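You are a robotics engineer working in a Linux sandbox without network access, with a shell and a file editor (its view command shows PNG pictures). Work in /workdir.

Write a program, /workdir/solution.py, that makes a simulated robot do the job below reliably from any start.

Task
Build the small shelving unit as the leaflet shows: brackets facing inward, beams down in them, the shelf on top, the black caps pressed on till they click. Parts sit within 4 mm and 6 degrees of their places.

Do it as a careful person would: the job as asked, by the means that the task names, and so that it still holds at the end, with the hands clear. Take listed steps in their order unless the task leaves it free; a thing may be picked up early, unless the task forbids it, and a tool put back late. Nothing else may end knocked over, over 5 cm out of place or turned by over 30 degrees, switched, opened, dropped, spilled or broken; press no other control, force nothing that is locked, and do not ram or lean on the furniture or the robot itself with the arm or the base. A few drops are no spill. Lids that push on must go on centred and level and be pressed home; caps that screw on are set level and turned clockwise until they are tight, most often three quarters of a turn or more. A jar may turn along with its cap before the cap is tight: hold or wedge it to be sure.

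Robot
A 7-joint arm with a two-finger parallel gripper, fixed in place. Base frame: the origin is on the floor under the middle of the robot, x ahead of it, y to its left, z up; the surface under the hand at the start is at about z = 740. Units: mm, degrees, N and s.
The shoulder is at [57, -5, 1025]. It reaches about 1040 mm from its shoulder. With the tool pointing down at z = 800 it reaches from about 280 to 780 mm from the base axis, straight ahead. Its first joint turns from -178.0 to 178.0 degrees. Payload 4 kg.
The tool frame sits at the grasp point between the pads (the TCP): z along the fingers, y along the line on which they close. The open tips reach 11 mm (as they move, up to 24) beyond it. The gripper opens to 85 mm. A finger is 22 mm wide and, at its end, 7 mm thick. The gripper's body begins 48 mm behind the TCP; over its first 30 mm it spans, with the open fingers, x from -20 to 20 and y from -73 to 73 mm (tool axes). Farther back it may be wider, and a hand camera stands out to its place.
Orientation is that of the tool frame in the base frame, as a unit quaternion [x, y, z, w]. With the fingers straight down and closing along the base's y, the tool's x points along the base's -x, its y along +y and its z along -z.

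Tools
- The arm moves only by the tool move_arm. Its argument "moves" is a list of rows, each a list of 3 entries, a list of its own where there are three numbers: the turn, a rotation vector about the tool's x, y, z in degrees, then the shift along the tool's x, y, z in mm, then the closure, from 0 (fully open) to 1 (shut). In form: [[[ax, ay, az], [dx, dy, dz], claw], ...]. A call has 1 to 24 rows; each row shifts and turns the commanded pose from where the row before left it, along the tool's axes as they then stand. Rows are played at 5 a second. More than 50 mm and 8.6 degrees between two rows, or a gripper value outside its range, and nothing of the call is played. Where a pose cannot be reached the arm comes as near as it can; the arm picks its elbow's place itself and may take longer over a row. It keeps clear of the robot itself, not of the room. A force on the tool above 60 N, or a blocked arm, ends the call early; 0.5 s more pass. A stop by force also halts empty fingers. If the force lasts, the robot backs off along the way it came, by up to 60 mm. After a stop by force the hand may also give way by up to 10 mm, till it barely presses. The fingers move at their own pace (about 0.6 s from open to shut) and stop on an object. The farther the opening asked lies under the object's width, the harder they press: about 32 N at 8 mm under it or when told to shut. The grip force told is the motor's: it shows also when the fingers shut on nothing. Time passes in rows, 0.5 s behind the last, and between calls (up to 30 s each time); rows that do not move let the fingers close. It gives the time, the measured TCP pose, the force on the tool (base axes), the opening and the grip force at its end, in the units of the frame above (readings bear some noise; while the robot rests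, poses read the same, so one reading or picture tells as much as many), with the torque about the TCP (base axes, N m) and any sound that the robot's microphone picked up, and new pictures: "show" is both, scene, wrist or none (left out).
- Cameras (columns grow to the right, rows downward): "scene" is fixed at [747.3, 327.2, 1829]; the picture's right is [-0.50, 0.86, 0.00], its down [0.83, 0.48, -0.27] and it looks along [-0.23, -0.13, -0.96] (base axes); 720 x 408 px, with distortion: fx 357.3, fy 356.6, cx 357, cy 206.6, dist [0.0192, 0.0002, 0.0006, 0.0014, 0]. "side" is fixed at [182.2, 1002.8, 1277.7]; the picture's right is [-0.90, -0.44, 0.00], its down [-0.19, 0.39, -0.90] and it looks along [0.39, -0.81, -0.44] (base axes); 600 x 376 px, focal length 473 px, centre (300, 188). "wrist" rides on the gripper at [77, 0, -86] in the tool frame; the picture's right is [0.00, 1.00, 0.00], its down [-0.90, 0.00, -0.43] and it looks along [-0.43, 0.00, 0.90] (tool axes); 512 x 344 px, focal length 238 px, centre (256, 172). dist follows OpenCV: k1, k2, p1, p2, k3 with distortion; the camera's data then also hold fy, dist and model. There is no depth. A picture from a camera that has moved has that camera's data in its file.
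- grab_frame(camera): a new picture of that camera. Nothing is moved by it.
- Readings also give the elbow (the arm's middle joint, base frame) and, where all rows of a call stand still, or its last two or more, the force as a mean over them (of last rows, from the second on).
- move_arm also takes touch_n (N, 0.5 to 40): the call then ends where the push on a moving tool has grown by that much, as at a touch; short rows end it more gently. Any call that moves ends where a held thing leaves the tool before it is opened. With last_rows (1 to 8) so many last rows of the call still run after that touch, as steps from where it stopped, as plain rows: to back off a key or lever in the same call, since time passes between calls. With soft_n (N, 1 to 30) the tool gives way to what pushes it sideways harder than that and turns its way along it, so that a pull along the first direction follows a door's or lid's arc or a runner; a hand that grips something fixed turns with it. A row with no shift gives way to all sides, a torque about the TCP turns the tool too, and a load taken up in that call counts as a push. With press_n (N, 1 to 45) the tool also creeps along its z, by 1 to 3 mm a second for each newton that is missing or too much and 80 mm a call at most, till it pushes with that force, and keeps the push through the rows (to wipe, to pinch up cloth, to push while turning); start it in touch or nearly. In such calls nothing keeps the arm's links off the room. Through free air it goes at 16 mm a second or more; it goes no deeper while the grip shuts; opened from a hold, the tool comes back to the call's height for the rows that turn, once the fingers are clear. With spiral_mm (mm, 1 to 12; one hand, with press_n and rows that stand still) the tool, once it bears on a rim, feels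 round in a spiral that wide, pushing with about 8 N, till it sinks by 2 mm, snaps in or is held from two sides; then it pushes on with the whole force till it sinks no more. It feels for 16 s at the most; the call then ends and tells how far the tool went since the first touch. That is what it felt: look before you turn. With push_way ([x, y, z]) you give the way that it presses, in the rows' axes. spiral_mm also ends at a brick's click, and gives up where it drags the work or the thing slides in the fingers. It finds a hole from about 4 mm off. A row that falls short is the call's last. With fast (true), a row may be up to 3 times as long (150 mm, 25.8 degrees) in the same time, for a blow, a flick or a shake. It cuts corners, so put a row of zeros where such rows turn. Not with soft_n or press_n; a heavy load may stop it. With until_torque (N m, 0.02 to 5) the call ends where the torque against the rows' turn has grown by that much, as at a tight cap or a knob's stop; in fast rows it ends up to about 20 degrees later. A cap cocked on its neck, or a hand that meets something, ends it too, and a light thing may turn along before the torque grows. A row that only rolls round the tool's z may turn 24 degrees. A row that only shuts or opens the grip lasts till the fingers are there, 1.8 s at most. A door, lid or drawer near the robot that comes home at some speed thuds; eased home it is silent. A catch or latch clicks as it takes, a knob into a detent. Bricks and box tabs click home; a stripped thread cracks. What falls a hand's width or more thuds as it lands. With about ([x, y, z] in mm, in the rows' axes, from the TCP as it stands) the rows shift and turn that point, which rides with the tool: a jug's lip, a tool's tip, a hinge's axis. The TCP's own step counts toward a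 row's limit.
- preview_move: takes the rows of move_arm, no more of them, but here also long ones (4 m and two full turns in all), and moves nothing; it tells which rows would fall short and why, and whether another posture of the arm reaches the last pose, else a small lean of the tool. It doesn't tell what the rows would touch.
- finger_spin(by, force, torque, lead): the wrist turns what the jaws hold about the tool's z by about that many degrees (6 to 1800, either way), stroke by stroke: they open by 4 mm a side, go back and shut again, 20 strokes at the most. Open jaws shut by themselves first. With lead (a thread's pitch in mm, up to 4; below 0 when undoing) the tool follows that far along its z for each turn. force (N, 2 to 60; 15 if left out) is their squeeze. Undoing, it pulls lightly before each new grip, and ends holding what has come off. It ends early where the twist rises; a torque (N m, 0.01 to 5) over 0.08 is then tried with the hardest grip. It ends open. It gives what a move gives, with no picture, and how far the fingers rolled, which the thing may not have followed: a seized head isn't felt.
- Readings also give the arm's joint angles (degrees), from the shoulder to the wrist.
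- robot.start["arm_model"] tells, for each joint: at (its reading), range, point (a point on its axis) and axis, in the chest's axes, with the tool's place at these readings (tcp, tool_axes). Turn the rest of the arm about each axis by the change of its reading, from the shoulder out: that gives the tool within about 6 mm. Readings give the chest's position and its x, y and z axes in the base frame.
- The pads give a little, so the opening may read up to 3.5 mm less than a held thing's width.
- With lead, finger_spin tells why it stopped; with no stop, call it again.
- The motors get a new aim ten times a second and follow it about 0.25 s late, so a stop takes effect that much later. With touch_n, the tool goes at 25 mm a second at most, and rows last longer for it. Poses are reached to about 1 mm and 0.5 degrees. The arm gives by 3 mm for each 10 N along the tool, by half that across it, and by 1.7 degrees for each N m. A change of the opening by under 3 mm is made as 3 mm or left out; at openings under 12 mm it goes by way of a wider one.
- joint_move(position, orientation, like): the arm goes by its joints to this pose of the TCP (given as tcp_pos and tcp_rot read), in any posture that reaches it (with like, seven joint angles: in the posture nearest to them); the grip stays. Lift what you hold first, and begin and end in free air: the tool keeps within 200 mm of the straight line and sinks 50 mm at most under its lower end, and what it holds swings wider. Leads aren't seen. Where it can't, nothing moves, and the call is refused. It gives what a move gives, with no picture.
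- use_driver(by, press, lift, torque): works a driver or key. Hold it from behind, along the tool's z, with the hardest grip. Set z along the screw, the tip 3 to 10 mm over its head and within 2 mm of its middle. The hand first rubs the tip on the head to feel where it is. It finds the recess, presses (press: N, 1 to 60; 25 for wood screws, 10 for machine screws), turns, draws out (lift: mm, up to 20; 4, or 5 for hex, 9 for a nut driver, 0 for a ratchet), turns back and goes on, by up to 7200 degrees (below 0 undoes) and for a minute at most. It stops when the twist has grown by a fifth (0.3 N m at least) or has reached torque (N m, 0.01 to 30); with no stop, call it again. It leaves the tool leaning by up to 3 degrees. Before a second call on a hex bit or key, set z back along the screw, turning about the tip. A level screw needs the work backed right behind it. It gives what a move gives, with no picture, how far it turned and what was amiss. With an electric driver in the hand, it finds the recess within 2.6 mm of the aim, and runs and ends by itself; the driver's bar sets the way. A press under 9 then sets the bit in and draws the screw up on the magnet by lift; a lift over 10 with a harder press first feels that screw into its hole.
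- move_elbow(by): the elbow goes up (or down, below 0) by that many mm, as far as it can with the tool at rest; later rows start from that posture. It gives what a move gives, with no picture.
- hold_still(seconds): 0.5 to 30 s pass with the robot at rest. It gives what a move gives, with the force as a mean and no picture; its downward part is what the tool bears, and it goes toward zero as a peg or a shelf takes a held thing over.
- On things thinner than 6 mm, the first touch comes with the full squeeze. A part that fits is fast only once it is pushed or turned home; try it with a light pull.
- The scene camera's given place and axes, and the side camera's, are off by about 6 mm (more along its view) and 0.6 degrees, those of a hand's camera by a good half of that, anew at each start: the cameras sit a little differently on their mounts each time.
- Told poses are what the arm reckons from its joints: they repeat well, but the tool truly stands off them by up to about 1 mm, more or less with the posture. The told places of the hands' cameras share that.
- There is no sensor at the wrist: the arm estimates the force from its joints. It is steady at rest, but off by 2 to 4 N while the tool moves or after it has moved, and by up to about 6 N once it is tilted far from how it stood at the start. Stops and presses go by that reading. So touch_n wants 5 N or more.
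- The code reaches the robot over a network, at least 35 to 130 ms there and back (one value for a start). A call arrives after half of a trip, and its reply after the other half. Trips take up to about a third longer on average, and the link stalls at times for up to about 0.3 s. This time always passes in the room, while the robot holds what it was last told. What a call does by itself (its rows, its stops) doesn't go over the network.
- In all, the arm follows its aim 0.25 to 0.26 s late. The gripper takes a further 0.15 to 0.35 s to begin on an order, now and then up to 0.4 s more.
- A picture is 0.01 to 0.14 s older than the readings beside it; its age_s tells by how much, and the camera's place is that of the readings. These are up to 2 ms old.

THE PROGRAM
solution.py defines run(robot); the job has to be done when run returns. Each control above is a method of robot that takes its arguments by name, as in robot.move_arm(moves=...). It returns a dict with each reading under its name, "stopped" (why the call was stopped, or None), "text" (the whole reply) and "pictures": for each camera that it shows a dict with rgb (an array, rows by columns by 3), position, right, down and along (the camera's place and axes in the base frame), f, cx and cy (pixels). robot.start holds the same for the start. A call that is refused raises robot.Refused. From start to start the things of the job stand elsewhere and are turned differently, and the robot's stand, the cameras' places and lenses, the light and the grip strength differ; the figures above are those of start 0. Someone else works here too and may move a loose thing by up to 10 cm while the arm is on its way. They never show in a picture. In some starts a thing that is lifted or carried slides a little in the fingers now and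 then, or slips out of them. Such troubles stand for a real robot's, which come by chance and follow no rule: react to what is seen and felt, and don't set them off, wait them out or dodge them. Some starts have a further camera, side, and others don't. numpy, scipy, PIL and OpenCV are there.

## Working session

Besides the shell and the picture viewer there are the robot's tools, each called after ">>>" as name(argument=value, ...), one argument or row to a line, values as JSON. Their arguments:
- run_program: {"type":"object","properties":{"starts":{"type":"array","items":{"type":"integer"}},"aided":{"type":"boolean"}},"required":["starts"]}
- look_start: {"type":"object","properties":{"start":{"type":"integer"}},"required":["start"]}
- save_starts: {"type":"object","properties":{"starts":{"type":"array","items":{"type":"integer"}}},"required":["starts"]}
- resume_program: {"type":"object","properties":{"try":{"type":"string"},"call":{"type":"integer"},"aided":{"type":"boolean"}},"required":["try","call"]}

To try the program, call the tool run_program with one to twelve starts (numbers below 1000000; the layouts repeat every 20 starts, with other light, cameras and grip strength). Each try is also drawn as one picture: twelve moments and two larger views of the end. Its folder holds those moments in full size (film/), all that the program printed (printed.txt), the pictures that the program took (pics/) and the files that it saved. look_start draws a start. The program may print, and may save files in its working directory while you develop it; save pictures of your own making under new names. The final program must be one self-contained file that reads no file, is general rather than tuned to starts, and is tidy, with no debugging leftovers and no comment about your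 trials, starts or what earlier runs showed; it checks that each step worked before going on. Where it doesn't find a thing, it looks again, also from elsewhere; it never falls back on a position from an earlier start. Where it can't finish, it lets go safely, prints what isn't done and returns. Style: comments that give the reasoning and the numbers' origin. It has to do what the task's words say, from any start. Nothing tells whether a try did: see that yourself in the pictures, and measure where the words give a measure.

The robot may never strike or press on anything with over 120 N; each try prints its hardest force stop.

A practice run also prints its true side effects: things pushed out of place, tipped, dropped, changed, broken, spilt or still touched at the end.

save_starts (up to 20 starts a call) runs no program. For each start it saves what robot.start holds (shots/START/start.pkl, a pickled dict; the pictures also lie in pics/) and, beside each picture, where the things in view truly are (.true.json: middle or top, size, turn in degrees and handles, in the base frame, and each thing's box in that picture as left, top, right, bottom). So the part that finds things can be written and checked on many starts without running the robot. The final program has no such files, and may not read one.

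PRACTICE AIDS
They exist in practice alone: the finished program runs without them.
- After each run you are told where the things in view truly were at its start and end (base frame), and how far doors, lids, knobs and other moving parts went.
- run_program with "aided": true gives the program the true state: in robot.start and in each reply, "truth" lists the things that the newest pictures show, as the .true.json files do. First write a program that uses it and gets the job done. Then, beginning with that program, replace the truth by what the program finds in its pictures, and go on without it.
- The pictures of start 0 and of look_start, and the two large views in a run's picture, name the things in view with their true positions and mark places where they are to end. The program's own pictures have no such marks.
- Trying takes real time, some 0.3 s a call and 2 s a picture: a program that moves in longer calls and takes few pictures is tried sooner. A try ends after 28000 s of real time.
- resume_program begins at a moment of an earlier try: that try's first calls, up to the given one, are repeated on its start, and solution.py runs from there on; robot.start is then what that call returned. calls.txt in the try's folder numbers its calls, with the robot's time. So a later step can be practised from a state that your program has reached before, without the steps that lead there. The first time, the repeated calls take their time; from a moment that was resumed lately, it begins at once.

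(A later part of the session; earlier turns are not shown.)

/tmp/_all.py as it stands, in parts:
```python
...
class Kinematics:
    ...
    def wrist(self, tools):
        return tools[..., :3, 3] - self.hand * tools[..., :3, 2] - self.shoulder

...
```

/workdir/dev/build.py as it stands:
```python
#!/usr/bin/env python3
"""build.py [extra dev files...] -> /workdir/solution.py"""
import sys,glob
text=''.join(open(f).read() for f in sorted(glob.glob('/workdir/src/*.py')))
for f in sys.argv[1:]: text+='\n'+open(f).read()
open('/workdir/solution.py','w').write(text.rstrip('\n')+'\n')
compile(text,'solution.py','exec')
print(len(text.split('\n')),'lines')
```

>>> run_program(
  starts=[8610,9711,10813,11914,12015,13116,14218,15319],
)

```text
start 8610: the program ran to its end; ended at 1496 s after 805 calls; force stops 0; side effects: none; picture: runs/040_start8610/film.png
truly, at the start (base frame, mm): shelving post middle [664.0, -136.0, 829.0], turned -90.0 degrees; shelving post middle [664.0, -192.0, 829.0], turned -90.0 degrees; shelving post middle [664.0, -248.0, 829.0], turned -90.0 degrees; shelving post middle [664.0, -304.0, 829.0], turned -90.0 degrees; long beam middle [627.0, -269.0, 760.0], turned -91.0 degrees; long beam middle [714.0, -328.0, 746.0], turned -90.0 degrees; short beam middle [428.0, -129.0, 760.0], turned -170.0 degrees; short beam middle [417.0, -77.0, 759.0], turned 178.0 degrees; steel shelf middle [613.0, 330.0, 776.0], turned -90.0 degrees; post cap middle [571.0, 472.0, 753.0], turned -162.0 degrees; post cap middle [452.0, 397.0, 757.0], turned -72.0 degrees; post cap middle [387.0, 160.0, 748.0], turned 97.0 degrees; post cap middle [495.0, 255.0, 757.0], turned -43.0 degrees; shelving base middle [563.0, 60.0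, 766.0], turned -90.0 degrees; shelving kit board middle [563.0, 60.0, 751.0], turned -90.0 degrees
truly, at the end (base frame, mm): shelving post middle [620.0, 164.0, 837.0], turned 180.0 degrees; shelving post middle [507.0, 165.0, 837.0], turned -90.0 degrees; shelving post middle [620.0, -44.0, 837.0], turned 90.0 degrees; shelving post middle [507.0, -44.0, 837.0], turned 0.0 degrees; long beam middle [625.0, 60.0, 872.0], turned -90.0 degrees; long beam middle [501.0, 60.0, 872.0], turned -90.0 degrees; short beam middle [563.0, -50.0, 872.0], turned -180.0 degrees; short beam middle [563.0, 170.0, 872.0], turned 180.0 degrees; steel shelf middle [563.0, 61.0, 896.0], turned -90.0 degrees; post cap middle [501.0, -50.0, 917.0], turned 90.0 degrees; post cap middle [625.0, -50.0, 917.0], turned 179.0 degrees; post cap middle [625.0, 170.0, 917.0], turned -90.0 degrees; post cap middle [501.0, 170.0, 917.0], turned 0.0 degrees; shelving base middle [563.0, 60.0, 766.0], turned -90.0 degrees; shelving kit board middle [563.0, 60.0, 751.0], turned -90.0 degrees
Trying anew: the cap is not where it was.
The unit is built.

start 9711: the program ran to its end; ended at 1460 s after 809 calls; force stops 0; side effects: none; picture: runs/040_start9711/film.png
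truly, at the start (base frame, mm): shelving post middle [714.0, -35.0, 829.0], turned -90.0 degrees; shelving post middle [714.0, -91.0, 829.0], turned -90.0 degrees; shelving post middle [714.0, -147.0, 829.0], turned -90.0 degrees; shelving post middle [714.0, -203.0, 829.0], turned -90.0 degrees; long beam middle [638.0, -115.0, 760.0], turned -90.0 degrees; long beam middle [665.0, -131.0, 760.0], turned -91.0 degrees; short beam middle [568.0, -41.0, 760.0], turned -150.0 degrees; short beam middle [509.0, -209.0, 760.0], turned -17.0 degrees; steel shelf middle [663.0, 430.0, 776.0], turned -90.0 degrees; post cap middle [510.0, 596.0, 748.0], turned 91.0 degrees; post cap middle [528.0, 506.0, 757.0], turned 126.0 degrees; post cap middle [476.0, 237.0, 757.0], turned -84.0 degrees; post cap middle [440.0, 187.0, 748.0], turned 164.0 degrees
truly, at the end (base frame, mm): shelving post middle [669.0, 265.0, 837.0], turned -180.0 degrees; shelving post middle [557.0, 265.0, 837.0], turned -90.0 degrees; shelving post middle [669.0, 56.0, 837.0], turned 90.0 degrees; shelving post middle [556.0, 56.0, 837.0], turned 0.0 degrees; long beam middle [551.0, 160.0, 872.0], turned 90.0 degrees; long beam middle [675.0, 160.0, 872.0], turned 90.0 degrees; short beam middle [613.0, 270.0, 872.0], turned -180.0 degrees; short beam middle [613.0, 50.0, 872.0], turned 0.0 degrees; steel shelf middle [612.0, 160.0, 896.0], turned -90.0 degrees; post cap middle [551.0, 50.0, 917.0], turned 180.0 degrees; post cap middle [551.0, 270.0, 917.0], turned 90.0 degrees; post cap middle [675.0, 270.0, 917.0], turned 0.0 degrees; post cap middle [675.0, 51.0, 917.0], turned 90.0 degrees; shelving base middle [613.0, 160.0, 766.0], turned -90.0 degrees; shelving kit board middle [613.0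, 160.0, 751.0], turned -90.0 degrees
Trying anew: the fingers did not get hold of the long beam.
Trying anew: the cap is not where it was.
The unit is built.

start 10813: the program ran to its end; ended at 1115 s after 630 calls; force stops 0; side effects: none; picture: runs/040_start10813/film.png
truly, at the start (base frame, mm): shelving post middle [614.0, -135.0, 829.0], turned -90.0 degrees; shelving post middle [614.0, -191.0, 829.0], turned -90.0 degrees; shelving post middle [614.0, -247.0, 829.0], turned -90.0 degrees; shelving post middle [614.0, -303.0, 829.0], turned -90.0 degrees; long beam middle [538.0, -215.0, 760.0], turned -90.0 degrees; long beam middle [491.0, -215.0, 760.0], turned -90.0 degrees; short beam middle [445.0, -215.0, 760.0], turned -90.0 degrees; short beam middle [396.0, -113.0, 760.0], turned 33.0 degrees; steel shelf middle [563.0, 330.0, 776.0], turned -90.0 degrees; post cap middle [426.0, 319.0, 757.0], turned -177.0 degrees; post cap middle [471.0, 470.0, 753.0], turned 174.0 degrees; post cap middle [395.0, 169.0, 757.0], turned 43.0 degrees; post cap middle [383.0, 399.0, 757.0], turned -66.0 degrees; shelving base middle [513.0, 60.0, 766.0], turned -90.0 degrees; shelving kit board middle [513.0, 60.0, 751.0], turned -90.0 degrees
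truly, at the end (base frame, mm): shelving post middle [570.0, 165.0, 837.0], turned -180.0 degrees; shelving post middle [456.0, 165.0, 837.0], turned -90.0 degrees; shelving post middle [570.0, -44.0, 837.0], turned 90.0 degrees; shelving post middle [457.0, -45.0, 837.0], turned 0.0 degrees; long beam middle [451.0, 59.0, 872.0], turned -90.0 degrees; long beam middle [575.0, 60.0, 872.0], turned -90.0 degrees; short beam middle [513.0, -50.0, 872.0], turned 0.0 degrees; short beam middle [513.0, 170.0, 872.0], turned 0.0 degrees; steel shelf middle [513.0, 60.0, 896.0], turned 90.0 degrees; post cap middle [451.0, 170.0, 917.0], turned -90.0 degrees; post cap middle [451.0, -50.0, 917.0], turned 180.0 degrees; post cap middle [575.0, 170.0, 917.0], turned 0.0 degrees; post cap middle [575.0, -50.0, 917.0], turned 0.0 degrees; shelving base middle [513.0, 60.0, 766.0], turned -90.0 degrees; shelving kit board middle [513.0, 60.0, 751.0], turned -90.0 degrees
The unit is built.

start 11914: the program ran to its end; ended at 1016 s after 628 calls; force stops 0; side effects: none; picture: runs/040_start11914/film.png
truly, at the start (base frame, mm): shelving post middle [714.0, -35.0, 829.0], turned -90.0 degrees; shelving post middle [714.0, -91.0, 829.0], turned -90.0 degrees; shelving post middle [714.0, -147.0, 829.0], turned -90.0 degrees; shelving post middle [714.0, -203.0, 829.0], turned -90.0 degrees; long beam middle [661.0, -147.0, 760.0], turned -87.0 degrees; long beam middle [591.0, -115.0, 760.0], turned -90.0 degrees; short beam middle [526.0, -31.0, 760.0], turned 90.0 degrees; short beam middle [502.0, -206.0, 760.0], turned 73.0 degrees; steel shelf middle [663.0, 430.0, 776.0], turned -90.0 degrees; post cap middle [549.0, 494.0, 757.0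], turned 88.0 degrees; post cap middle [659.0, 595.0, 748.0], turned -20.0 degrees; post cap middle [517.0, 374.0, 757.0], turned 21.0 degrees; post cap middle [464.0, 364.0, 754.0], turned -39.0 degrees; shelving base middle [613.0, 160.0, 766.0], turned -90.0 degrees; shelving kit board middle [613.0, 160.0, 751.0], turned -90.0 degrees
truly, at the end (base frame, mm): shelving post middle [669.0, 265.0, 837.0], turned -180.0 degrees; shelving post middle [557.0, 264.0, 837.0], turned -90.0 degrees; shelving post middle [670.0, 56.0, 837.0], turned 90.0 degrees; shelving post middle [556.0, 56.0, 837.0], turned 0.0 degrees; long beam middle [551.0, 160.0, 872.0], turned 90.0 degrees; long beam middle [675.0, 160.0, 872.0], turned -90.0 degrees; short beam middle [613.0, 270.0, 872.0], turned -180.0 degrees; short beam middle [613.0, 51.0, 872.0], turned 0.0 degrees; steel shelf middle [613.0, 160.0, 896.0], turned -90.0 degrees; post cap middle [675.0, 270.0, 917.0], turned 180.0 degrees; post cap middle [551.0, 51.0, 917.0], turned 0.0 degrees; post cap middle [551.0, 270.0, 917.0], turned -90.0 degrees; post cap middle [675.0, 50.0, 917.0], turned 0.0 degrees; shelving base middle [613.0, 160.0, 766.0], turned -90.0 degrees; shelving kit board middle [613.0, 160.0, 751.0], turned -90.0 degrees
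The unit is built.

start 12015: the program ran to its end; ended at 1723 s after 979 calls; force stops 0; side effects: none; picture: runs/040_start12015/film.png
truly, at the start (base frame, mm): shelving post middle [664.0, -185.0, 829.0], turned -90.0 degrees; shelving post middle [664.0, -241.0, 829.0], turned -90.0 degrees; shelving post middle [664.0, -297.0, 829.0], turned -90.0 degrees; shelving post middle [664.0, -353.0, 829.0], turned -90.0 degrees; long beam middle [588.0, -265.0, 760.0], turned -90.0 degrees; long beam middle [541.0, -265.0, 760.0], turned -90.0 degrees; short beam middle [480.0, -369.0, 760.0], turned 89.0 degrees; short beam middle [441.0, -212.0, 760.0], turned -8.0 degrees; steel shelf middle [613.0, 280.0, 776.0], turned -90.0 degrees; post cap middle [451.0, 407.0, 757.0], turned 140.0 degrees; post cap middle [452.0, 305.0, 757.0], turned -137.0 degrees; post cap middle [435.0, 39.0, 757.0], turned -101.0 degrees; post cap middle [677.0, 42.0, 757.0], turned 101.0 degrees
truly, at the end (base frame, mm): shelving post middle [620.0, 114.0, 837.0], turned -180.0 degrees; shelving post middle [507.0, 115.0, 837.0], turned -90.0 degrees; shelving post middle [620.0, -94.0, 837.0], turned 90.0 degrees; shelving post middle [507.0, -94.0, 837.0], turned 0.0 degrees; long beam middle [501.0, 10.0, 872.0], turned -90.0 degrees; long beam middle [625.0, 10.0, 872.0], turned -90.0 degrees; short beam middle [563.0, -100.0, 872.0], turned 0.0 degrees; short beam middle [563.0, 120.0, 872.0], turned 0.0 degrees; steel shelf middle [563.0, 10.0, 896.0], turned -90.0 degrees; post cap middle [501.0, 120.0, 917.0], turned 90.0 degrees; post cap middle [625.0, -100.0, 917.0], turned 180.0 degrees; post cap middle [625.0, 120.0, 917.0], turned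 90.0 degrees; post cap middle [501.0, -100.0, 917.0], turned 90.0 degrees; shelving base middle [563.0, 10.0, 766.0], turned -90.0 degrees; shelving kit board middle [563.0, 10.0, 751.0], turned -90.0 degrees
Trying anew: the held thing left the tool.
Trying anew: the held thing left the tool.
Trying anew: no free way.
Trying anew: the fingers did not get hold of the cap.
Trying anew: the cap is not where it was.
Trying anew: stopped in row 10: the held thing left the tool.
The unit is built.

start 13116: the program ran to its end; ended at 1085 s after 639 calls; force stops 0; side effects: none; picture: runs/040_start13116/film.png
truly, at the start (base frame, mm): shelving post middle [664.0, -185.0, 829.0], turned -90.0 degrees; shelving post middle [664.0, -241.0, 829.0], turned -90.0 degrees; shelving post middle [664.0, -297.0, 829.0], turned -90.0 degrees; shelving post middle [664.0, -353.0, 829.0], turned -90.0 degrees; long beam middle [588.0, -265.0, 760.0], turned -90.0 degrees; long beam middle [541.0, -265.0, 760.0], turned -90.0 degrees; short beam middle [711.0, -101.0, 759.0], turned -133.0 degrees; short beam middle [437.0, -215.0, 760.0], turned -162.0 degrees; steel shelf middle [613.0, 280.0, 776.0], turned -90.0 degrees; post cap middle [574.0, 416.0, 755.0], turned 33.0 degrees; post cap middle [469.0, 296.0, 757.0], turned 91.0 degrees; post cap middle [417.0, 66.0, 755.0], turned -38.0 degrees; post cap middle [675.0, 126.0, 757.0], turned -116.0 degrees; shelving base middle [563.0, 10.0, 766.0], turned -90.0 degrees; shelving kit board middle [563.0, 10.0, 751.0], turned -90.0 degrees
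truly, at the end (base frame, mm): shelving post middle [620.0, 115.0, 837.0], turned 180.0 degrees; shelving post middle [506.0, 114.0, 837.0], turned -90.0 degrees; shelving post middle [619.0, -94.0, 837.0], turned 90.0 degrees; shelving post middle [507.0, -94.0, 837.0], turned 0.0 degrees; long beam middle [501.0, 10.0, 872.0], turned -90.0 degrees; long beam middle [625.0, 10.0, 872.0], turned -90.0 degrees; short beam middle [563.0, 120.0, 872.0], turned 0.0 degrees; short beam middle [563.0, -99.0, 872.0], turned 180.0 degrees; steel shelf middle [563.0, 10.0, 896.0], turned 90.0 degrees; post cap middle [502.0, -99.0, 917.0], turned 90.0 degrees; post cap middle [625.0, -100.0, 917.0], turned 90.0 degrees; post cap middle [625.0, 120.0, 917.0], turned -180.0 degrees; post cap middle [501.0, 120.0, 917.0], turned -180.0 degrees; shelving base middle [563.0, 10.0, 766.0], turned -90.0 degrees; shelving kit board middle [563.0, 10.0, 751.0], turned -90.0 degrees
The unit is built.

start 14218: the program ran to its end; ended at 982 s after 601 calls; force stops 0; side effects: none; picture: runs/040_start14218/film.png
truly, at the start (base frame, mm): shelving post middle [714.0, -85.0, 829.0], turned -90.0 degrees; shelving post middle [714.0, -141.0, 829.0], turned -90.0 degrees; shelving post middle [714.0, -197.0, 829.0], turned -90.0 degrees; shelving post middle [714.0, -253.0, 829.0], turned -90.0 degrees; long beam middle [638.0, -165.0, 760.0], turned -90.0 degrees; long beam middle [591.0, -165.0, 760.0], turned -90.0 degrees; short beam middle [512.0, -260.0, 760.0], turned 141.0 degrees; short beam middle [464.0, 45.0, 759.0], turned 28.0 degrees; steel shelf middle [663.0, 380.0, 776.0], turned -90.0 degrees; post cap middle [588.0, 545.0,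 748.0], turned -114.0 degrees; post cap middle [508.0, 538.0, 748.0], turned -10.0 degrees; post cap middle [545.0, 348.0, 757.0], turned 92.0 degrees; post cap middle [462.0, 361.0, 753.0], turned -88.0 degrees; shelving base middle [613.0, 110.0, 766.0], turned -90.0 degrees; shelving kit board middle [613.0, 110.0, 751.0], turned -90.0 degrees
truly, at the end (base frame, mm): shelving post middle [670.0, 215.0, 837.0], turned 180.0 degrees; shelving post middle [557.0, 215.0, 837.0], turned -90.0 degrees; shelving post middle [669.0, 6.0, 837.0], turned 90.0 degrees; shelving post middle [557.0, 6.0, 837.0], turned 0.0 degrees; long beam middle [551.0, 110.0, 872.0], turned -90.0 degrees; long beam middle [675.0, 110.0, 872.0], turned -90.0 degrees; short beam middle [613.0, 0.0, 872.0], turned -180.0 degrees; short beam middle [613.0, 220.0, 872.0], turned 180.0 degrees; steel shelf middle [613.0, 110.0, 896.0], turned -90.0 degrees; post cap middle [675.0, 1.0, 917.0], turned 90.0 degrees; post cap middle [551.0, 0.0, 917.0], turned 0.0 degrees; post cap middle [675.0, 220.0, 917.0], turned 90.0 degrees; post cap middle [551.0, 220.0, 917.0], turned 0.0 degrees; shelving base middle [613.0, 110.0, 766.0], turned -90.0 degrees; shelving kit board middle [613.0, 110.0, 751.0], turned -90.0 degrees
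The unit is built.

start 15319: the program ran to its end; ended at 1523 s after 842 calls; force stops 0; side effects: none; picture: runs/040_start15319/film.png
truly, at the start (base frame, mm): shelving post middle [614.0, -235.0, 829.0], turned -90.0 degrees; shelving post middle [614.0, -291.0, 829.0], turned -90.0 degrees; shelving post middle [614.0, -347.0, 829.0], turned -90.0 degrees; shelving post middle [614.0, -403.0, 829.0], turned -90.0 degrees; long beam middle [538.0, -315.0, 760.0], turned -90.0 degrees; long beam middle [491.0, -315.0, 760.0], turned -90.0 degrees; short beam middle [421.0, -422.0, 760.0], turned -22.0 degrees; short beam middle [363.0, -275.0, 758.0], turned -120.0 degrees; steel shelf middle [563.0, 230.0, 776.0], turned -90.0 degrees; post cap middle [430.0, 393.0, 748.0], turned 71.0 degrees; post cap middle [431.0, 295.0, 757.0], turned -81.0 degrees; post cap middle [386.0, 180.0, 757.0], turned -177.0 degrees; post cap middle [382.0, -47.0, 757.0], turned -56.0 degrees; shelving base middle [513.0, -40.0, 766.0], turned -90.0 degrees; shelving kit board middle [513.0, -40.0, 751.0], turned -90.0 degrees
truly, at the end (base frame, mm): shelving post middle [570.0, 65.0, 837.0], turned -180.0 degrees; shelving post middle [456.0, 65.0, 837.0], turned -90.0 degrees; shelving post middle [570.0, -144.0, 837.0], turned 90.0 degrees; shelving post middle [457.0, -145.0, 837.0], turned 0.0 degrees; long beam middle [451.0, -41.0, 872.0], turned -90.0 degrees; long beam middle [575.0, -40.0, 872.0], turned -90.0 degrees; short beam middle [513.0, -150.0, 872.0], turned -179.0 degrees; short beam middle [513.0, 70.0, 872.0], turned 179.0 degrees; steel shelf middle [513.0, -40.0, 896.0], turned 90.0 degrees; post cap middle [575.0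, -149.0, 917.0], turned -90.0 degrees; post cap middle [451.0, 70.0, 917.0], turned 90.0 degrees; post cap middle [451.0, -150.0, 917.0], turned 90.0 degrees; post cap middle [575.0, 70.0, 917.0], turned 0.0 degrees; shelving base middle [513.0, -40.0, 766.0], turned -90.0 degrees; shelving kit board middle [513.0, -40.0, 751.0], turned -90.0 degrees
Trying anew: stopped in row 15: the held thing left the tool.
Trying anew: stopped in row 4: the held thing left the tool.
Trying anew: the fingers did not get hold of the cap.
Trying anew: the cap is not where it was.
The unit is built.
```

```bash
cd /workdir; for s in 040_start15319 040_start12015 039_start4203; do ls runs/$s/pics | wc -l; ls runs/$s/pics | tail -3; done; cat runs/040_start15319/pics/$(ls runs/040_start15319/pics | grep json | tail -1) | head -30; cat dev/mont.py; tail -3 runs/040_start15319/calls.txt
```

```text
406
894_wrist.png
900_wrist.json
900_wrist.png
466
994_wrist.png
997_wrist.json
997_wrist.png
420
917_wrist.png
920_wrist.json
920_wrist.png
{"position": [446.3, -141.5, 1121.1], "right": [0.8259, -0.5639, -0.0003], "down": [-0.5321, -0.779, -0.3319], "along": [0.1869, 0.2742, -0.9434], "f": 238.4, "cx": 256.0, "cy": 172.0, "age_s": 0.047}import sys,cv2,numpy as np
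def mont(ims,cols,out,scale=1):
    ims=[cv2.resize(i,None,fx=scale,fy=scale,interpolation=cv2.INTER_CUBIC if scale>1 else cv2.INTER_AREA) if scale!=1 else i for i in ims]
    h=max(i.shape[0] for i in ims); w=max(i.shape[1] for i in ims)
    ims=[cv2.copyMakeBorder(i,0,h-i.shape[0],0,w-i.shape[1],cv2.BORDER_CONSTANT) for i in ims]
    while len(ims)%cols: ims.append(ims[0]*0)
    cv2.imwrite(out,np.vstack([np.hstack(ims[k:k+cols]) for k in range(0,len(ims),cols)]))
if __name__=='__main__':
    ims=[]
    for f in sys.argv[4:]:
        im=cv2.imread(f); cv2.putText(im,f.split('/')[-1][:-4],(3,12),0,.4,(0,255,255),1); ims.append(im)
    mont(ims,int(sys.argv[2]),sys.argv[1],float(sys.argv[3]))
840 1521.2 s move_arm
841 1521.3 s grab_frame
842 1522.9 s move_arm
```

View /workdir/runs/040_start12015/film.png

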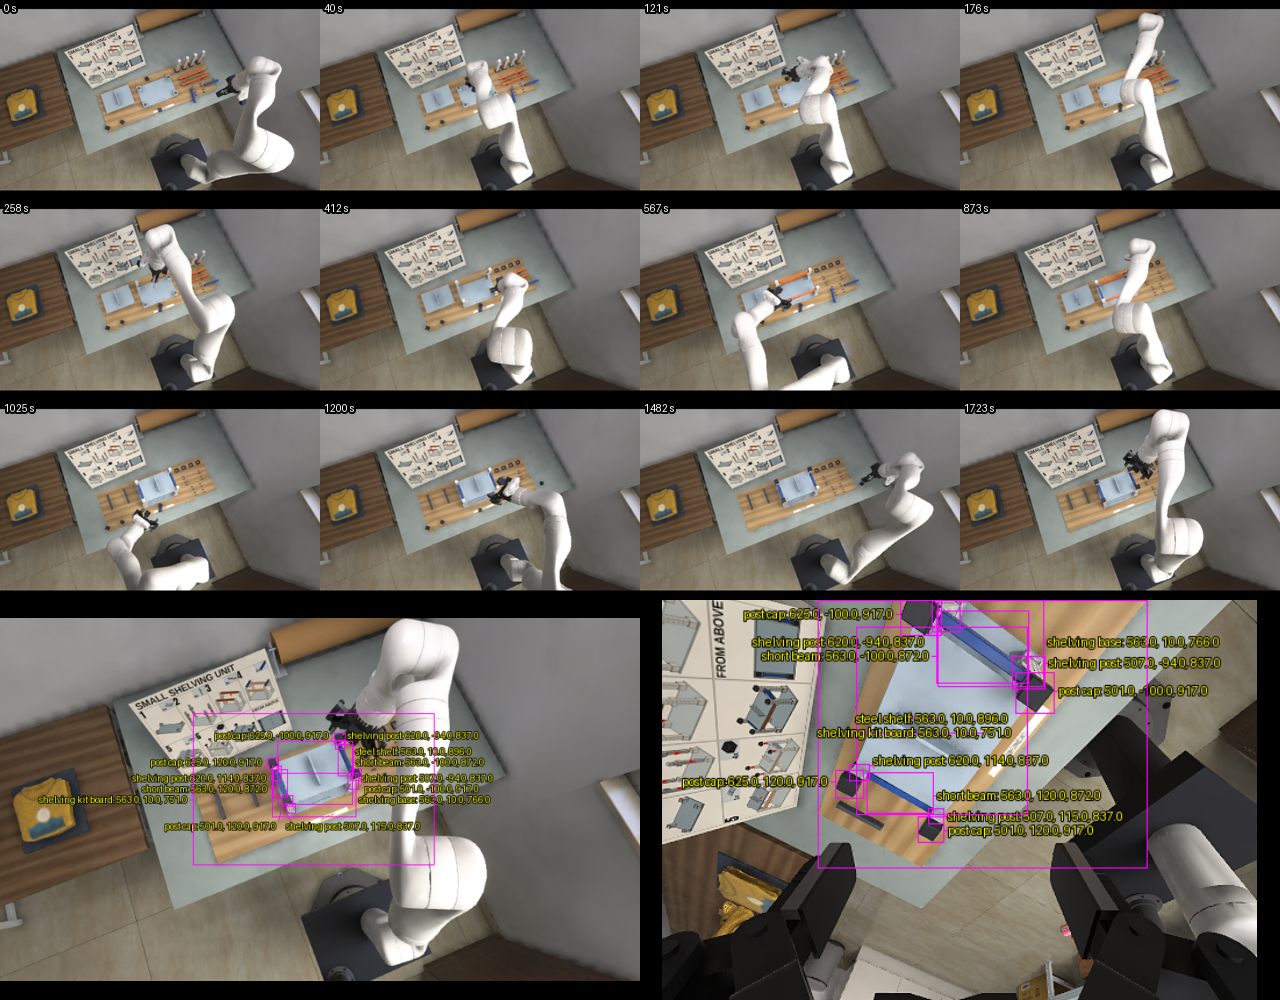

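```bash
cd /workdir; mkdir -p v; python3 dev/mont.py v/a.png 10 0.33 $(ls runs/040_start15319/pics/*wrist.png | sort -V | tail -80)
```

```text
(no output)
```

View /workdir/v/a.png

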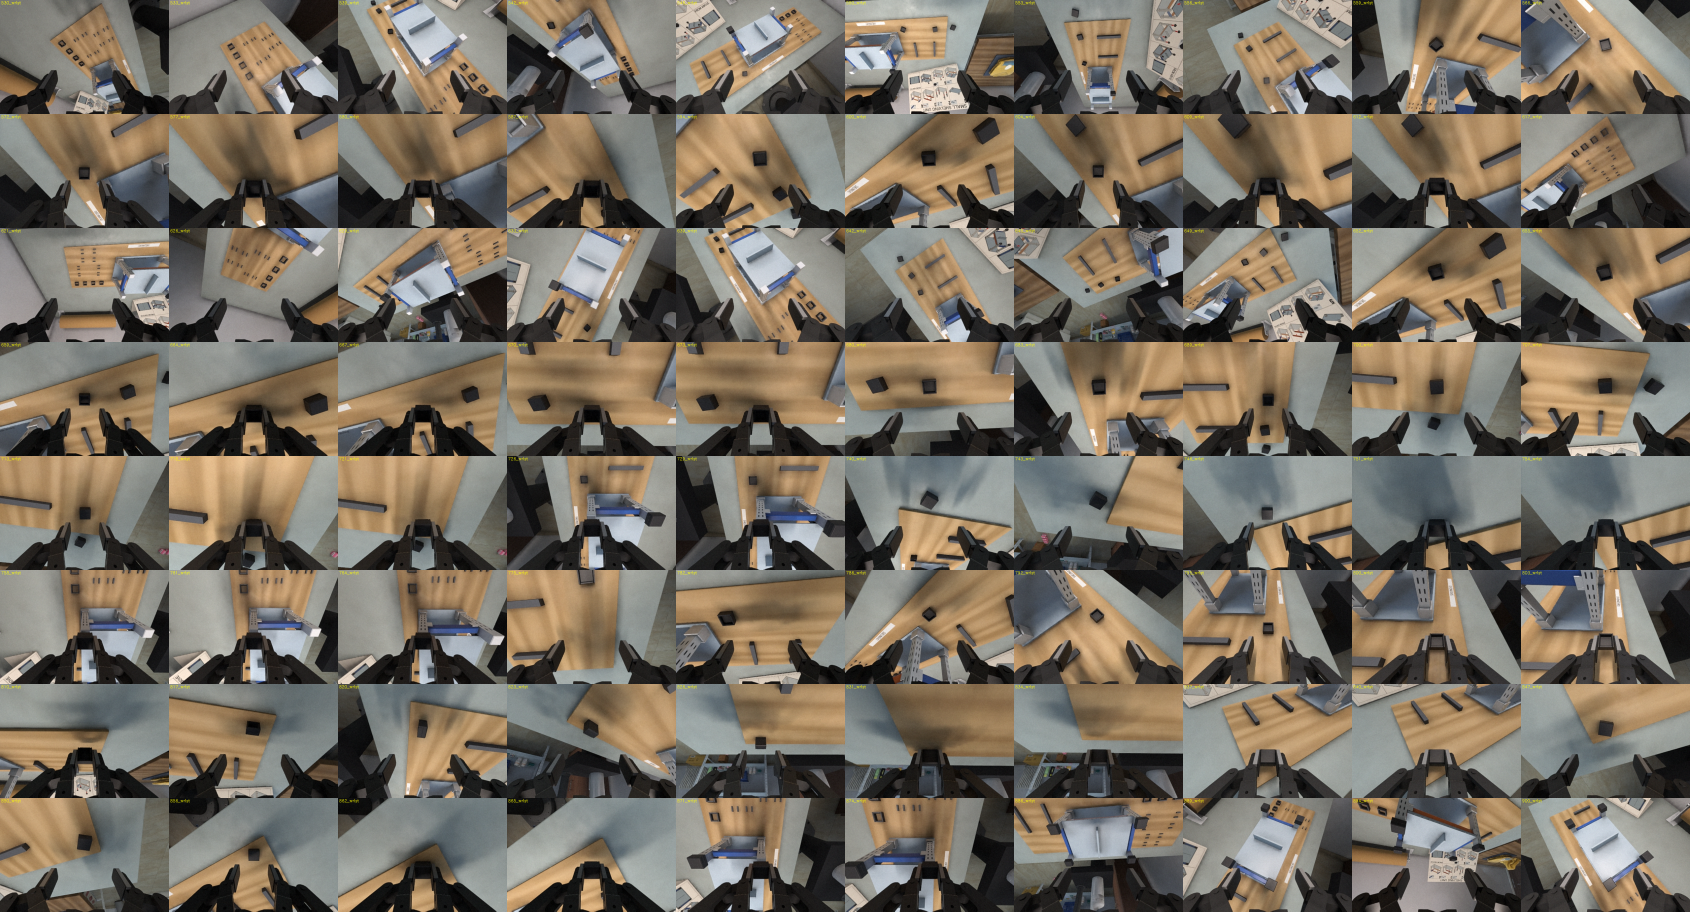

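```bash
cd /workdir; python3 dev/build.py dev/rec.py
```

```text
2237 lines
```

>>> run_program(
  starts=[15319,4203],
  aided=true,
)

```text
start 15319: the program ran to its end; ended at 987 s after 579 calls; force stops 0; side effects: none; picture: runs/041_start15319/film.png
truly, at the start (base frame, mm): shelving post middle [614.0, -235.0, 829.0], turned -90.0 degrees; shelving post middle [614.0, -291.0, 829.0], turned -90.0 degrees; shelving post middle [614.0, -347.0, 829.0], turned -90.0 degrees; shelving post middle [614.0, -403.0, 829.0], turned -90.0 degrees; long beam middle [538.0, -315.0, 760.0], turned -90.0 degrees; long beam middle [491.0, -315.0, 760.0], turned -90.0 degrees; short beam middle [421.0, -422.0, 760.0], turned -22.0 degrees; short beam middle [363.0, -275.0, 758.0], turned -120.0 degrees; steel shelf middle [563.0, 230.0, 776.0], turned -90.0 degrees; post cap middle [430.0, 393.0, 748.0], turned 71.0 degrees; post cap middle [431.0, 295.0, 757.0], turned -81.0 degrees; post cap middle [386.0, 180.0, 757.0], turned -177.0 degrees; post cap middle [382.0, -47.0, 757.0], turned -56.0 degrees; shelving base middle [513.0, -40.0, 766.0], turned -90.0 degrees; shelving kit board middle [513.0, -40.0, 751.0], turned -90.0 degrees
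truly, at the end (base frame, mm): shelving post middle [569.0, 65.0, 837.0], turned 180.0 degrees; shelving post middle [457.0, 65.0, 837.0], turned -90.0 degrees; shelving post middle [570.0, -144.0, 837.0], turned 90.0 degrees; shelving post middle [457.0, -145.0, 837.0], turned 0.0 degrees; long beam middle [451.0, -40.0, 872.0], turned -90.0 degrees; long beam middle [575.0, -41.0, 872.0], turned -90.0 degrees; short beam middle [513.0, -150.0, 872.0], turned -180.0 degrees; short beam middle [513.0, 70.0, 872.0], turned 0.0 degrees; steel shelf middle [513.0, -40.0, 896.0], turned 90.0 degrees; post cap middle [451.0, -150.0, 917.0], turned -90.0 degrees; post cap middle [575.0, -150.0, 917.0], turned -180.0 degrees; post cap middle [451.0, 70.0, 917.0], turned 90.0 degrees; post cap middle [575.0, 70.0, 917.0], turned 0.0 degrees; shelving base middle [513.0, -40.0, 766.0], turned -90.0 degrees; shelving kit board middle [513.0, -40.0, 751.0], turned -90.0 degrees
The unit is built.

start 4203: the program ran to its end; ended at 1619 s after 910 calls; force stops 0; side effects: none; picture: runs/041_start4203/film.png
truly, at the start (base frame, mm): shelving post middle [614.0, -135.0, 829.0], turned -90.0 degrees; shelving post middle [614.0, -191.0, 829.0], turned -90.0 degrees; shelving post middle [614.0, -247.0, 829.0], turned -90.0 degrees; shelving post middle [614.0, -303.0, 829.0], turned -90.0 degrees; long beam middle [538.0, -215.0, 760.0], turned -90.0 degrees; long beam middle [491.0, -215.0, 760.0], turned -90.0 degrees; short beam middle [406.0, -228.0, 760.0], turned -169.0 degrees; short beam middle [358.0, -9.0, 746.0], turned 91.0 degrees; steel shelf middle [563.0, 330.0, 776.0], turned -90.0 degrees; post cap middle [574.0, 489.0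, 748.0], turned -51.0 degrees; post cap middle [460.0, 412.0, 757.0], turned 71.0 degrees; post cap middle [404.0, 223.0, 757.0], turned 95.0 degrees; post cap middle [641.0, 169.0, 757.0], turned 70.0 degrees; shelving base middle [513.0, 60.0, 766.0], turned -90.0 degrees; shelving kit board middle [513.0, 60.0, 751.0], turned -90.0 degrees
truly, at the end (base frame, mm): shelving post middle [570.0, 164.0, 837.0], turned 180.0 degrees; shelving post middle [457.0, 164.0, 837.0], turned -90.0 degrees; shelving post middle [569.0, -44.0, 837.0], turned 90.0 degrees; shelving post middle [456.0, -44.0, 837.0], turned 0.0 degrees; long beam middle [451.0, 60.0, 872.0], turned -90.0 degrees; long beam middle [575.0, 60.0, 872.0], turned -90.0 degrees; short beam middle [513.0, -49.0, 872.0], turned 180.0 degrees; short beam middle [513.0, 170.0, 872.0], turned 0.0 degrees; steel shelf middle [513.0, 61.0, 896.0], turned 90.0 degrees; post cap middle [574.0, -50.0, 917.0], turned 0.0 degrees; post cap middle [451.0, 170.0, 917.0], turned -90.0 degrees; post cap middle [575.0, 170.0, 917.0], turned -90.0 degrees; post cap middle [451.0, -49.0, 917.0], turned 0.0 degrees; shelving base middle [513.0, 60.0, 766.0], turned -90.0 degrees; shelving kit board middle [513.0, 60.0, 751.0], turned -90.0 degrees
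Trying anew: the held thing left the tool.
Trying anew: the short beam is not where it was.
Trying anew: the short beam is not where it was.
The unit is built.
```

```bash
cd /workdir; python3 - <<'E'
import glob,re
for run in ['040_start15319']:
    P=sorted(glob.glob(f'runs/{run}/pics/*wrist.png'),key=lambda f:int(f.split('/')[-1].split('_')[0]))
    C=[l.split() for l in open(f'runs/{run}/calls.txt')]
    G=[c for c in C if c[-1]=='grab_frame']
    print(len(P),len(G))
    off=len(P)-len(G)
    for k,f in enumerate(P):
        n=int(f.split('/')[-1].split('_')[0])
        if 675<n<705: print(n,G[k-off])
E
awk '$1>=636 && $1<=660' runs/040_start15319/calls.txt | paste -sd'|'
python3 dev/mont.py v/a.png 4 0.8 $(ls runs/040_start15319/pics/*wrist.png | sort -V | tail -80 | sed -n '36,39p;54,55p')
```

```text
201 200
680 ['626', '1147.7', 's', 'grab_frame']
683 ['629', '1151.9', 's', 'grab_frame']
689 ['635', '1177.9', 's', 'grab_frame']
700 ['645', '1193.9', 's', 'grab_frame']
636 1178.7 s move_arm|637 1181.3 s move_arm|638 1183.2 s move_arm|639 1184.0 s move_arm|640 1185.8 s move_arm|641 1187.0 s move_arm|642 1188.8 s move_arm|643 1191.7 s move_arm|644 1193.8 s move_arm|645 1193.9 s grab_frame|646 1194.8 s move_arm|647 1199.9 s joint_move|648 1204.9 s joint_move|649 1209.9 s joint_move|650 1210.7 s move_arm|651 1211.7 s move_arm|652 1211.8 s grab_frame|653 1214.0 s move_arm|654 1221.0 s joint_move|655 1227.8 s joint_move|656 1228.6 s move_arm|657 1229.6 s move_arm|658 1229.7 s grab_frame|659 1230.5 s move_arm|660 1233.0 s move_arm
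```

View /workdir/v/a.png

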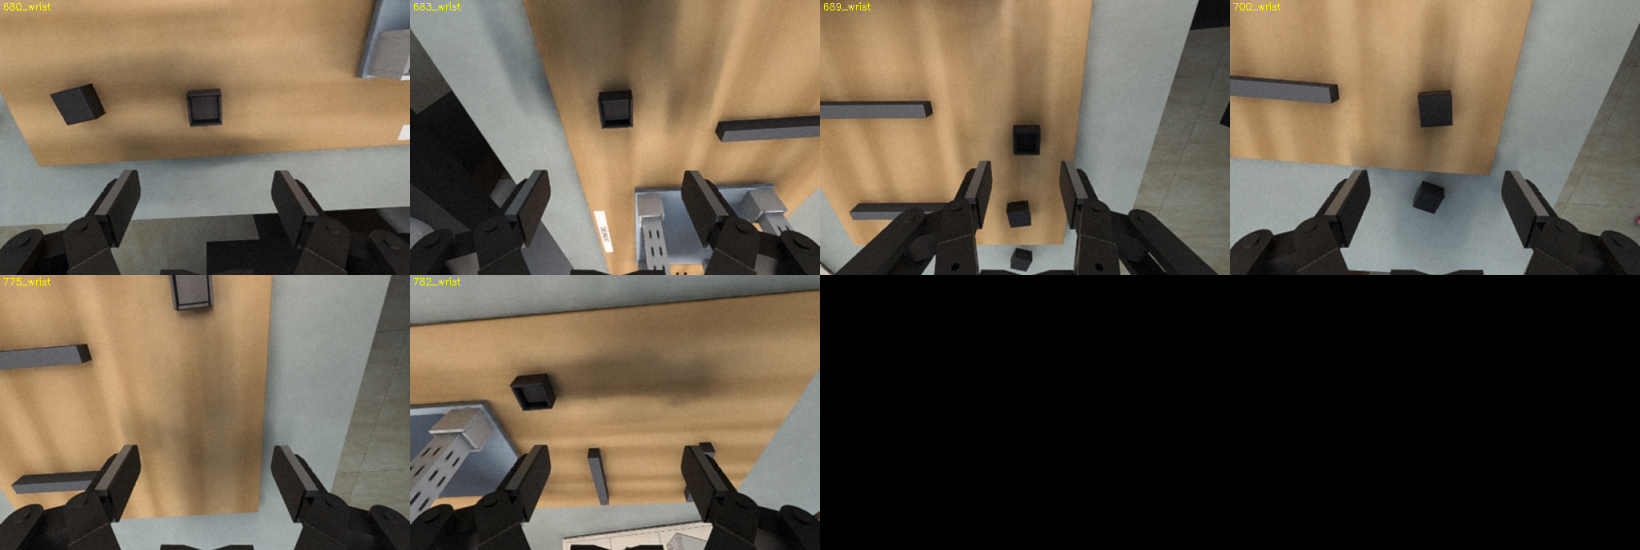

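```bash
cd /workdir; cat > solution.py <<'E'
def run(robot):
    r=robot.grab_frame(camera='wrist')
    s=robot.start
    print({k:s.get(k) for k in ('t','tcp_pos','gripper_width','wrist_force','stopped')})
    print([(t['centre'],t.get('tilt')) for t in r['truth'] if 'cap' in t['name']])
E
```

```text
(no output)
```

>>> resume_program(
  try="040_start15319",
  call=636,
  aided=true,
)

```text
start 15319: the program ran to its end; ended at 1179 s after 1 calls; force stops 0; side effects: none; picture: runs/042_start15319/film.png
truly, at the start (base frame, mm): shelving post middle [614.0, -235.0, 829.0], turned -90.0 degrees; shelving post middle [614.0, -291.0, 829.0], turned -90.0 degrees; shelving post middle [614.0, -347.0, 829.0], turned -90.0 degrees; shelving post middle [614.0, -403.0, 829.0], turned -90.0 degrees; long beam middle [538.0, -315.0, 760.0], turned -90.0 degrees; long beam middle [491.0, -315.0, 760.0], turned -90.0 degrees; short beam middle [421.0, -422.0, 760.0], turned -22.0 degrees; short beam middle [363.0, -275.0, 758.0], turned -120.0 degrees; steel shelf middle [563.0, 230.0, 776.0], turned -90.0 degrees; post cap middle [430.0, 393.0, 748.0], turned 71.0 degrees; post cap middle [431.0, 295.0, 757.0], turned -81.0 degrees; post cap middle [386.0, 180.0, 757.0], turned -177.0 degrees; post cap middle [382.0, -47.0, 757.0], turned -56.0 degrees; shelving base middle [513.0, -40.0, 766.0], turned -90.0 degrees; shelving kit board middle [513.0, -40.0, 751.0], turned -90.0 degrees
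truly, at the end (base frame, mm): shelving post middle [570.0, 65.0, 837.0], turned 180.0 degrees; shelving post middle [457.0, 64.0, 837.0], turned -90.0 degrees; shelving post middle [569.0, -144.0, 837.0], turned 90.0 degrees; shelving post middle [456.0, -144.0, 837.0], turned 0.0 degrees; long beam middle [451.0, -41.0, 872.0], turned -90.0 degrees; long beam middle [575.0, -40.0, 872.0], turned -90.0 degrees; short beam middle [513.0, -150.0, 872.0], turned -179.0 degrees; short beam middle [513.0, 70.0, 872.0], turned 180.0 degrees; steel shelf middle [513.0, -40.0, 896.0], turned 90.0 degrees; post cap middle [430.0, 393.0, 748.0], turned 71.0 degrees; post cap middle [431.0, 295.0, 757.0], turned -81.0 degrees; post cap middle [422.0, 200.0, 757.0], turned -90.0 degrees; post cap middle [575.0, 70.0, 917.0], turned 0.0 degrees; shelving base middle [513.0, -40.0, 766.0], turned -90.0 degrees; shelving kit board middle [513.0, -40.0, 751.0], turned -90.0 degrees; shelving leaflet middle [857.0, 281.0, 873.0], turned -75.0 degrees
{'t': 1178.7, 'tcp_pos': [421.6, 200.2, 821.2], 'gripper_width': 47.2, 'wrist_force': [-1.2, -1.0, -0.2], 'stopped': None}
[([430.0, 393.0, 748.0], 0), ([431.0, 295.0, 757.0], 0), ([422.0, 200.0, 757.0], 180), ([575.0, 70.0, 917.0], 0)]
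```

>>> resume_program(
  try="040_start15319",
  call=637,
  aided=true,
)

```text
start 15319: the program ran to its end; ended at 1182 s after 1 calls; force stops 0; side effects: none; picture: runs/043_start15319/film.png
truly, at the start (base frame, mm): shelving post middle [614.0, -235.0, 829.0], turned -90.0 degrees; shelving post middle [614.0, -291.0, 829.0], turned -90.0 degrees; shelving post middle [614.0, -347.0, 829.0], turned -90.0 degrees; shelving post middle [614.0, -403.0, 829.0], turned -90.0 degrees; long beam middle [538.0, -315.0, 760.0], turned -90.0 degrees; long beam middle [491.0, -315.0, 760.0], turned -90.0 degrees; short beam middle [421.0, -422.0, 760.0], turned -22.0 degrees; short beam middle [363.0, -275.0, 758.0], turned -120.0 degrees; steel shelf middle [563.0, 230.0, 776.0], turned -90.0 degrees; post cap middle [430.0, 393.0, 748.0], turned 71.0 degrees; post cap middle [431.0, 295.0, 757.0], turned -81.0 degrees; post cap middle [386.0, 180.0, 757.0], turned -177.0 degrees; post cap middle [382.0, -47.0, 757.0], turned -56.0 degrees; shelving base middle [513.0, -40.0, 766.0], turned -90.0 degrees; shelving kit board middle [513.0, -40.0, 751.0], turned -90.0 degrees
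truly, at the end (base frame, mm): shelving post middle [570.0, 65.0, 837.0], turned 180.0 degrees; shelving post middle [457.0, 64.0, 837.0], turned -90.0 degrees; shelving post middle [569.0, -144.0, 837.0], turned 90.0 degrees; shelving post middle [456.0, -144.0, 837.0], turned 0.0 degrees; long beam middle [451.0, -41.0, 872.0], turned -90.0 degrees; short beam middle [513.0, -150.0, 872.0], turned -179.0 degrees; short beam middle [513.0, 70.0, 872.0], turned 180.0 degrees; steel shelf middle [513.0, -40.0, 896.0], turned 90.0 degrees; post cap middle [430.0, 393.0, 748.0], turned 71.0 degrees; post cap middle [431.0, 295.0, 757.0], turned -81.0 degrees; post cap middle [426.0, 136.0, 757.0], turned -89.0 degrees; post cap middle [575.0, 70.0, 917.0], turned 0.0 degrees; shelving base middle [513.0, -40.0, 766.0], turned -90.0 degrees; shelving kit board middle [513.0, -40.0, 751.0], turned -90.0 degrees; shelving leaflet middle [857.0, 281.0, 873.0], turned -75.0 degrees
{'t': 1181.3, 'tcp_pos': [422.4, 200.7, 776.4], 'gripper_width': 47.2, 'wrist_force': [-0.9, -1.5, -0.4], 'stopped': None}
[([430.0, 393.0, 748.0], 0), ([431.0, 295.0, 757.0], 0), ([426.0, 136.0, 757.0], 180), ([575.0, 70.0, 917.0], 0)]
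```

```bash
cd /workdir; cp final_v2.py solution.py; md5sum solution.py
```

```text
cf1ddc70b1667f81e7449b04ed4d167b  solution.py
```

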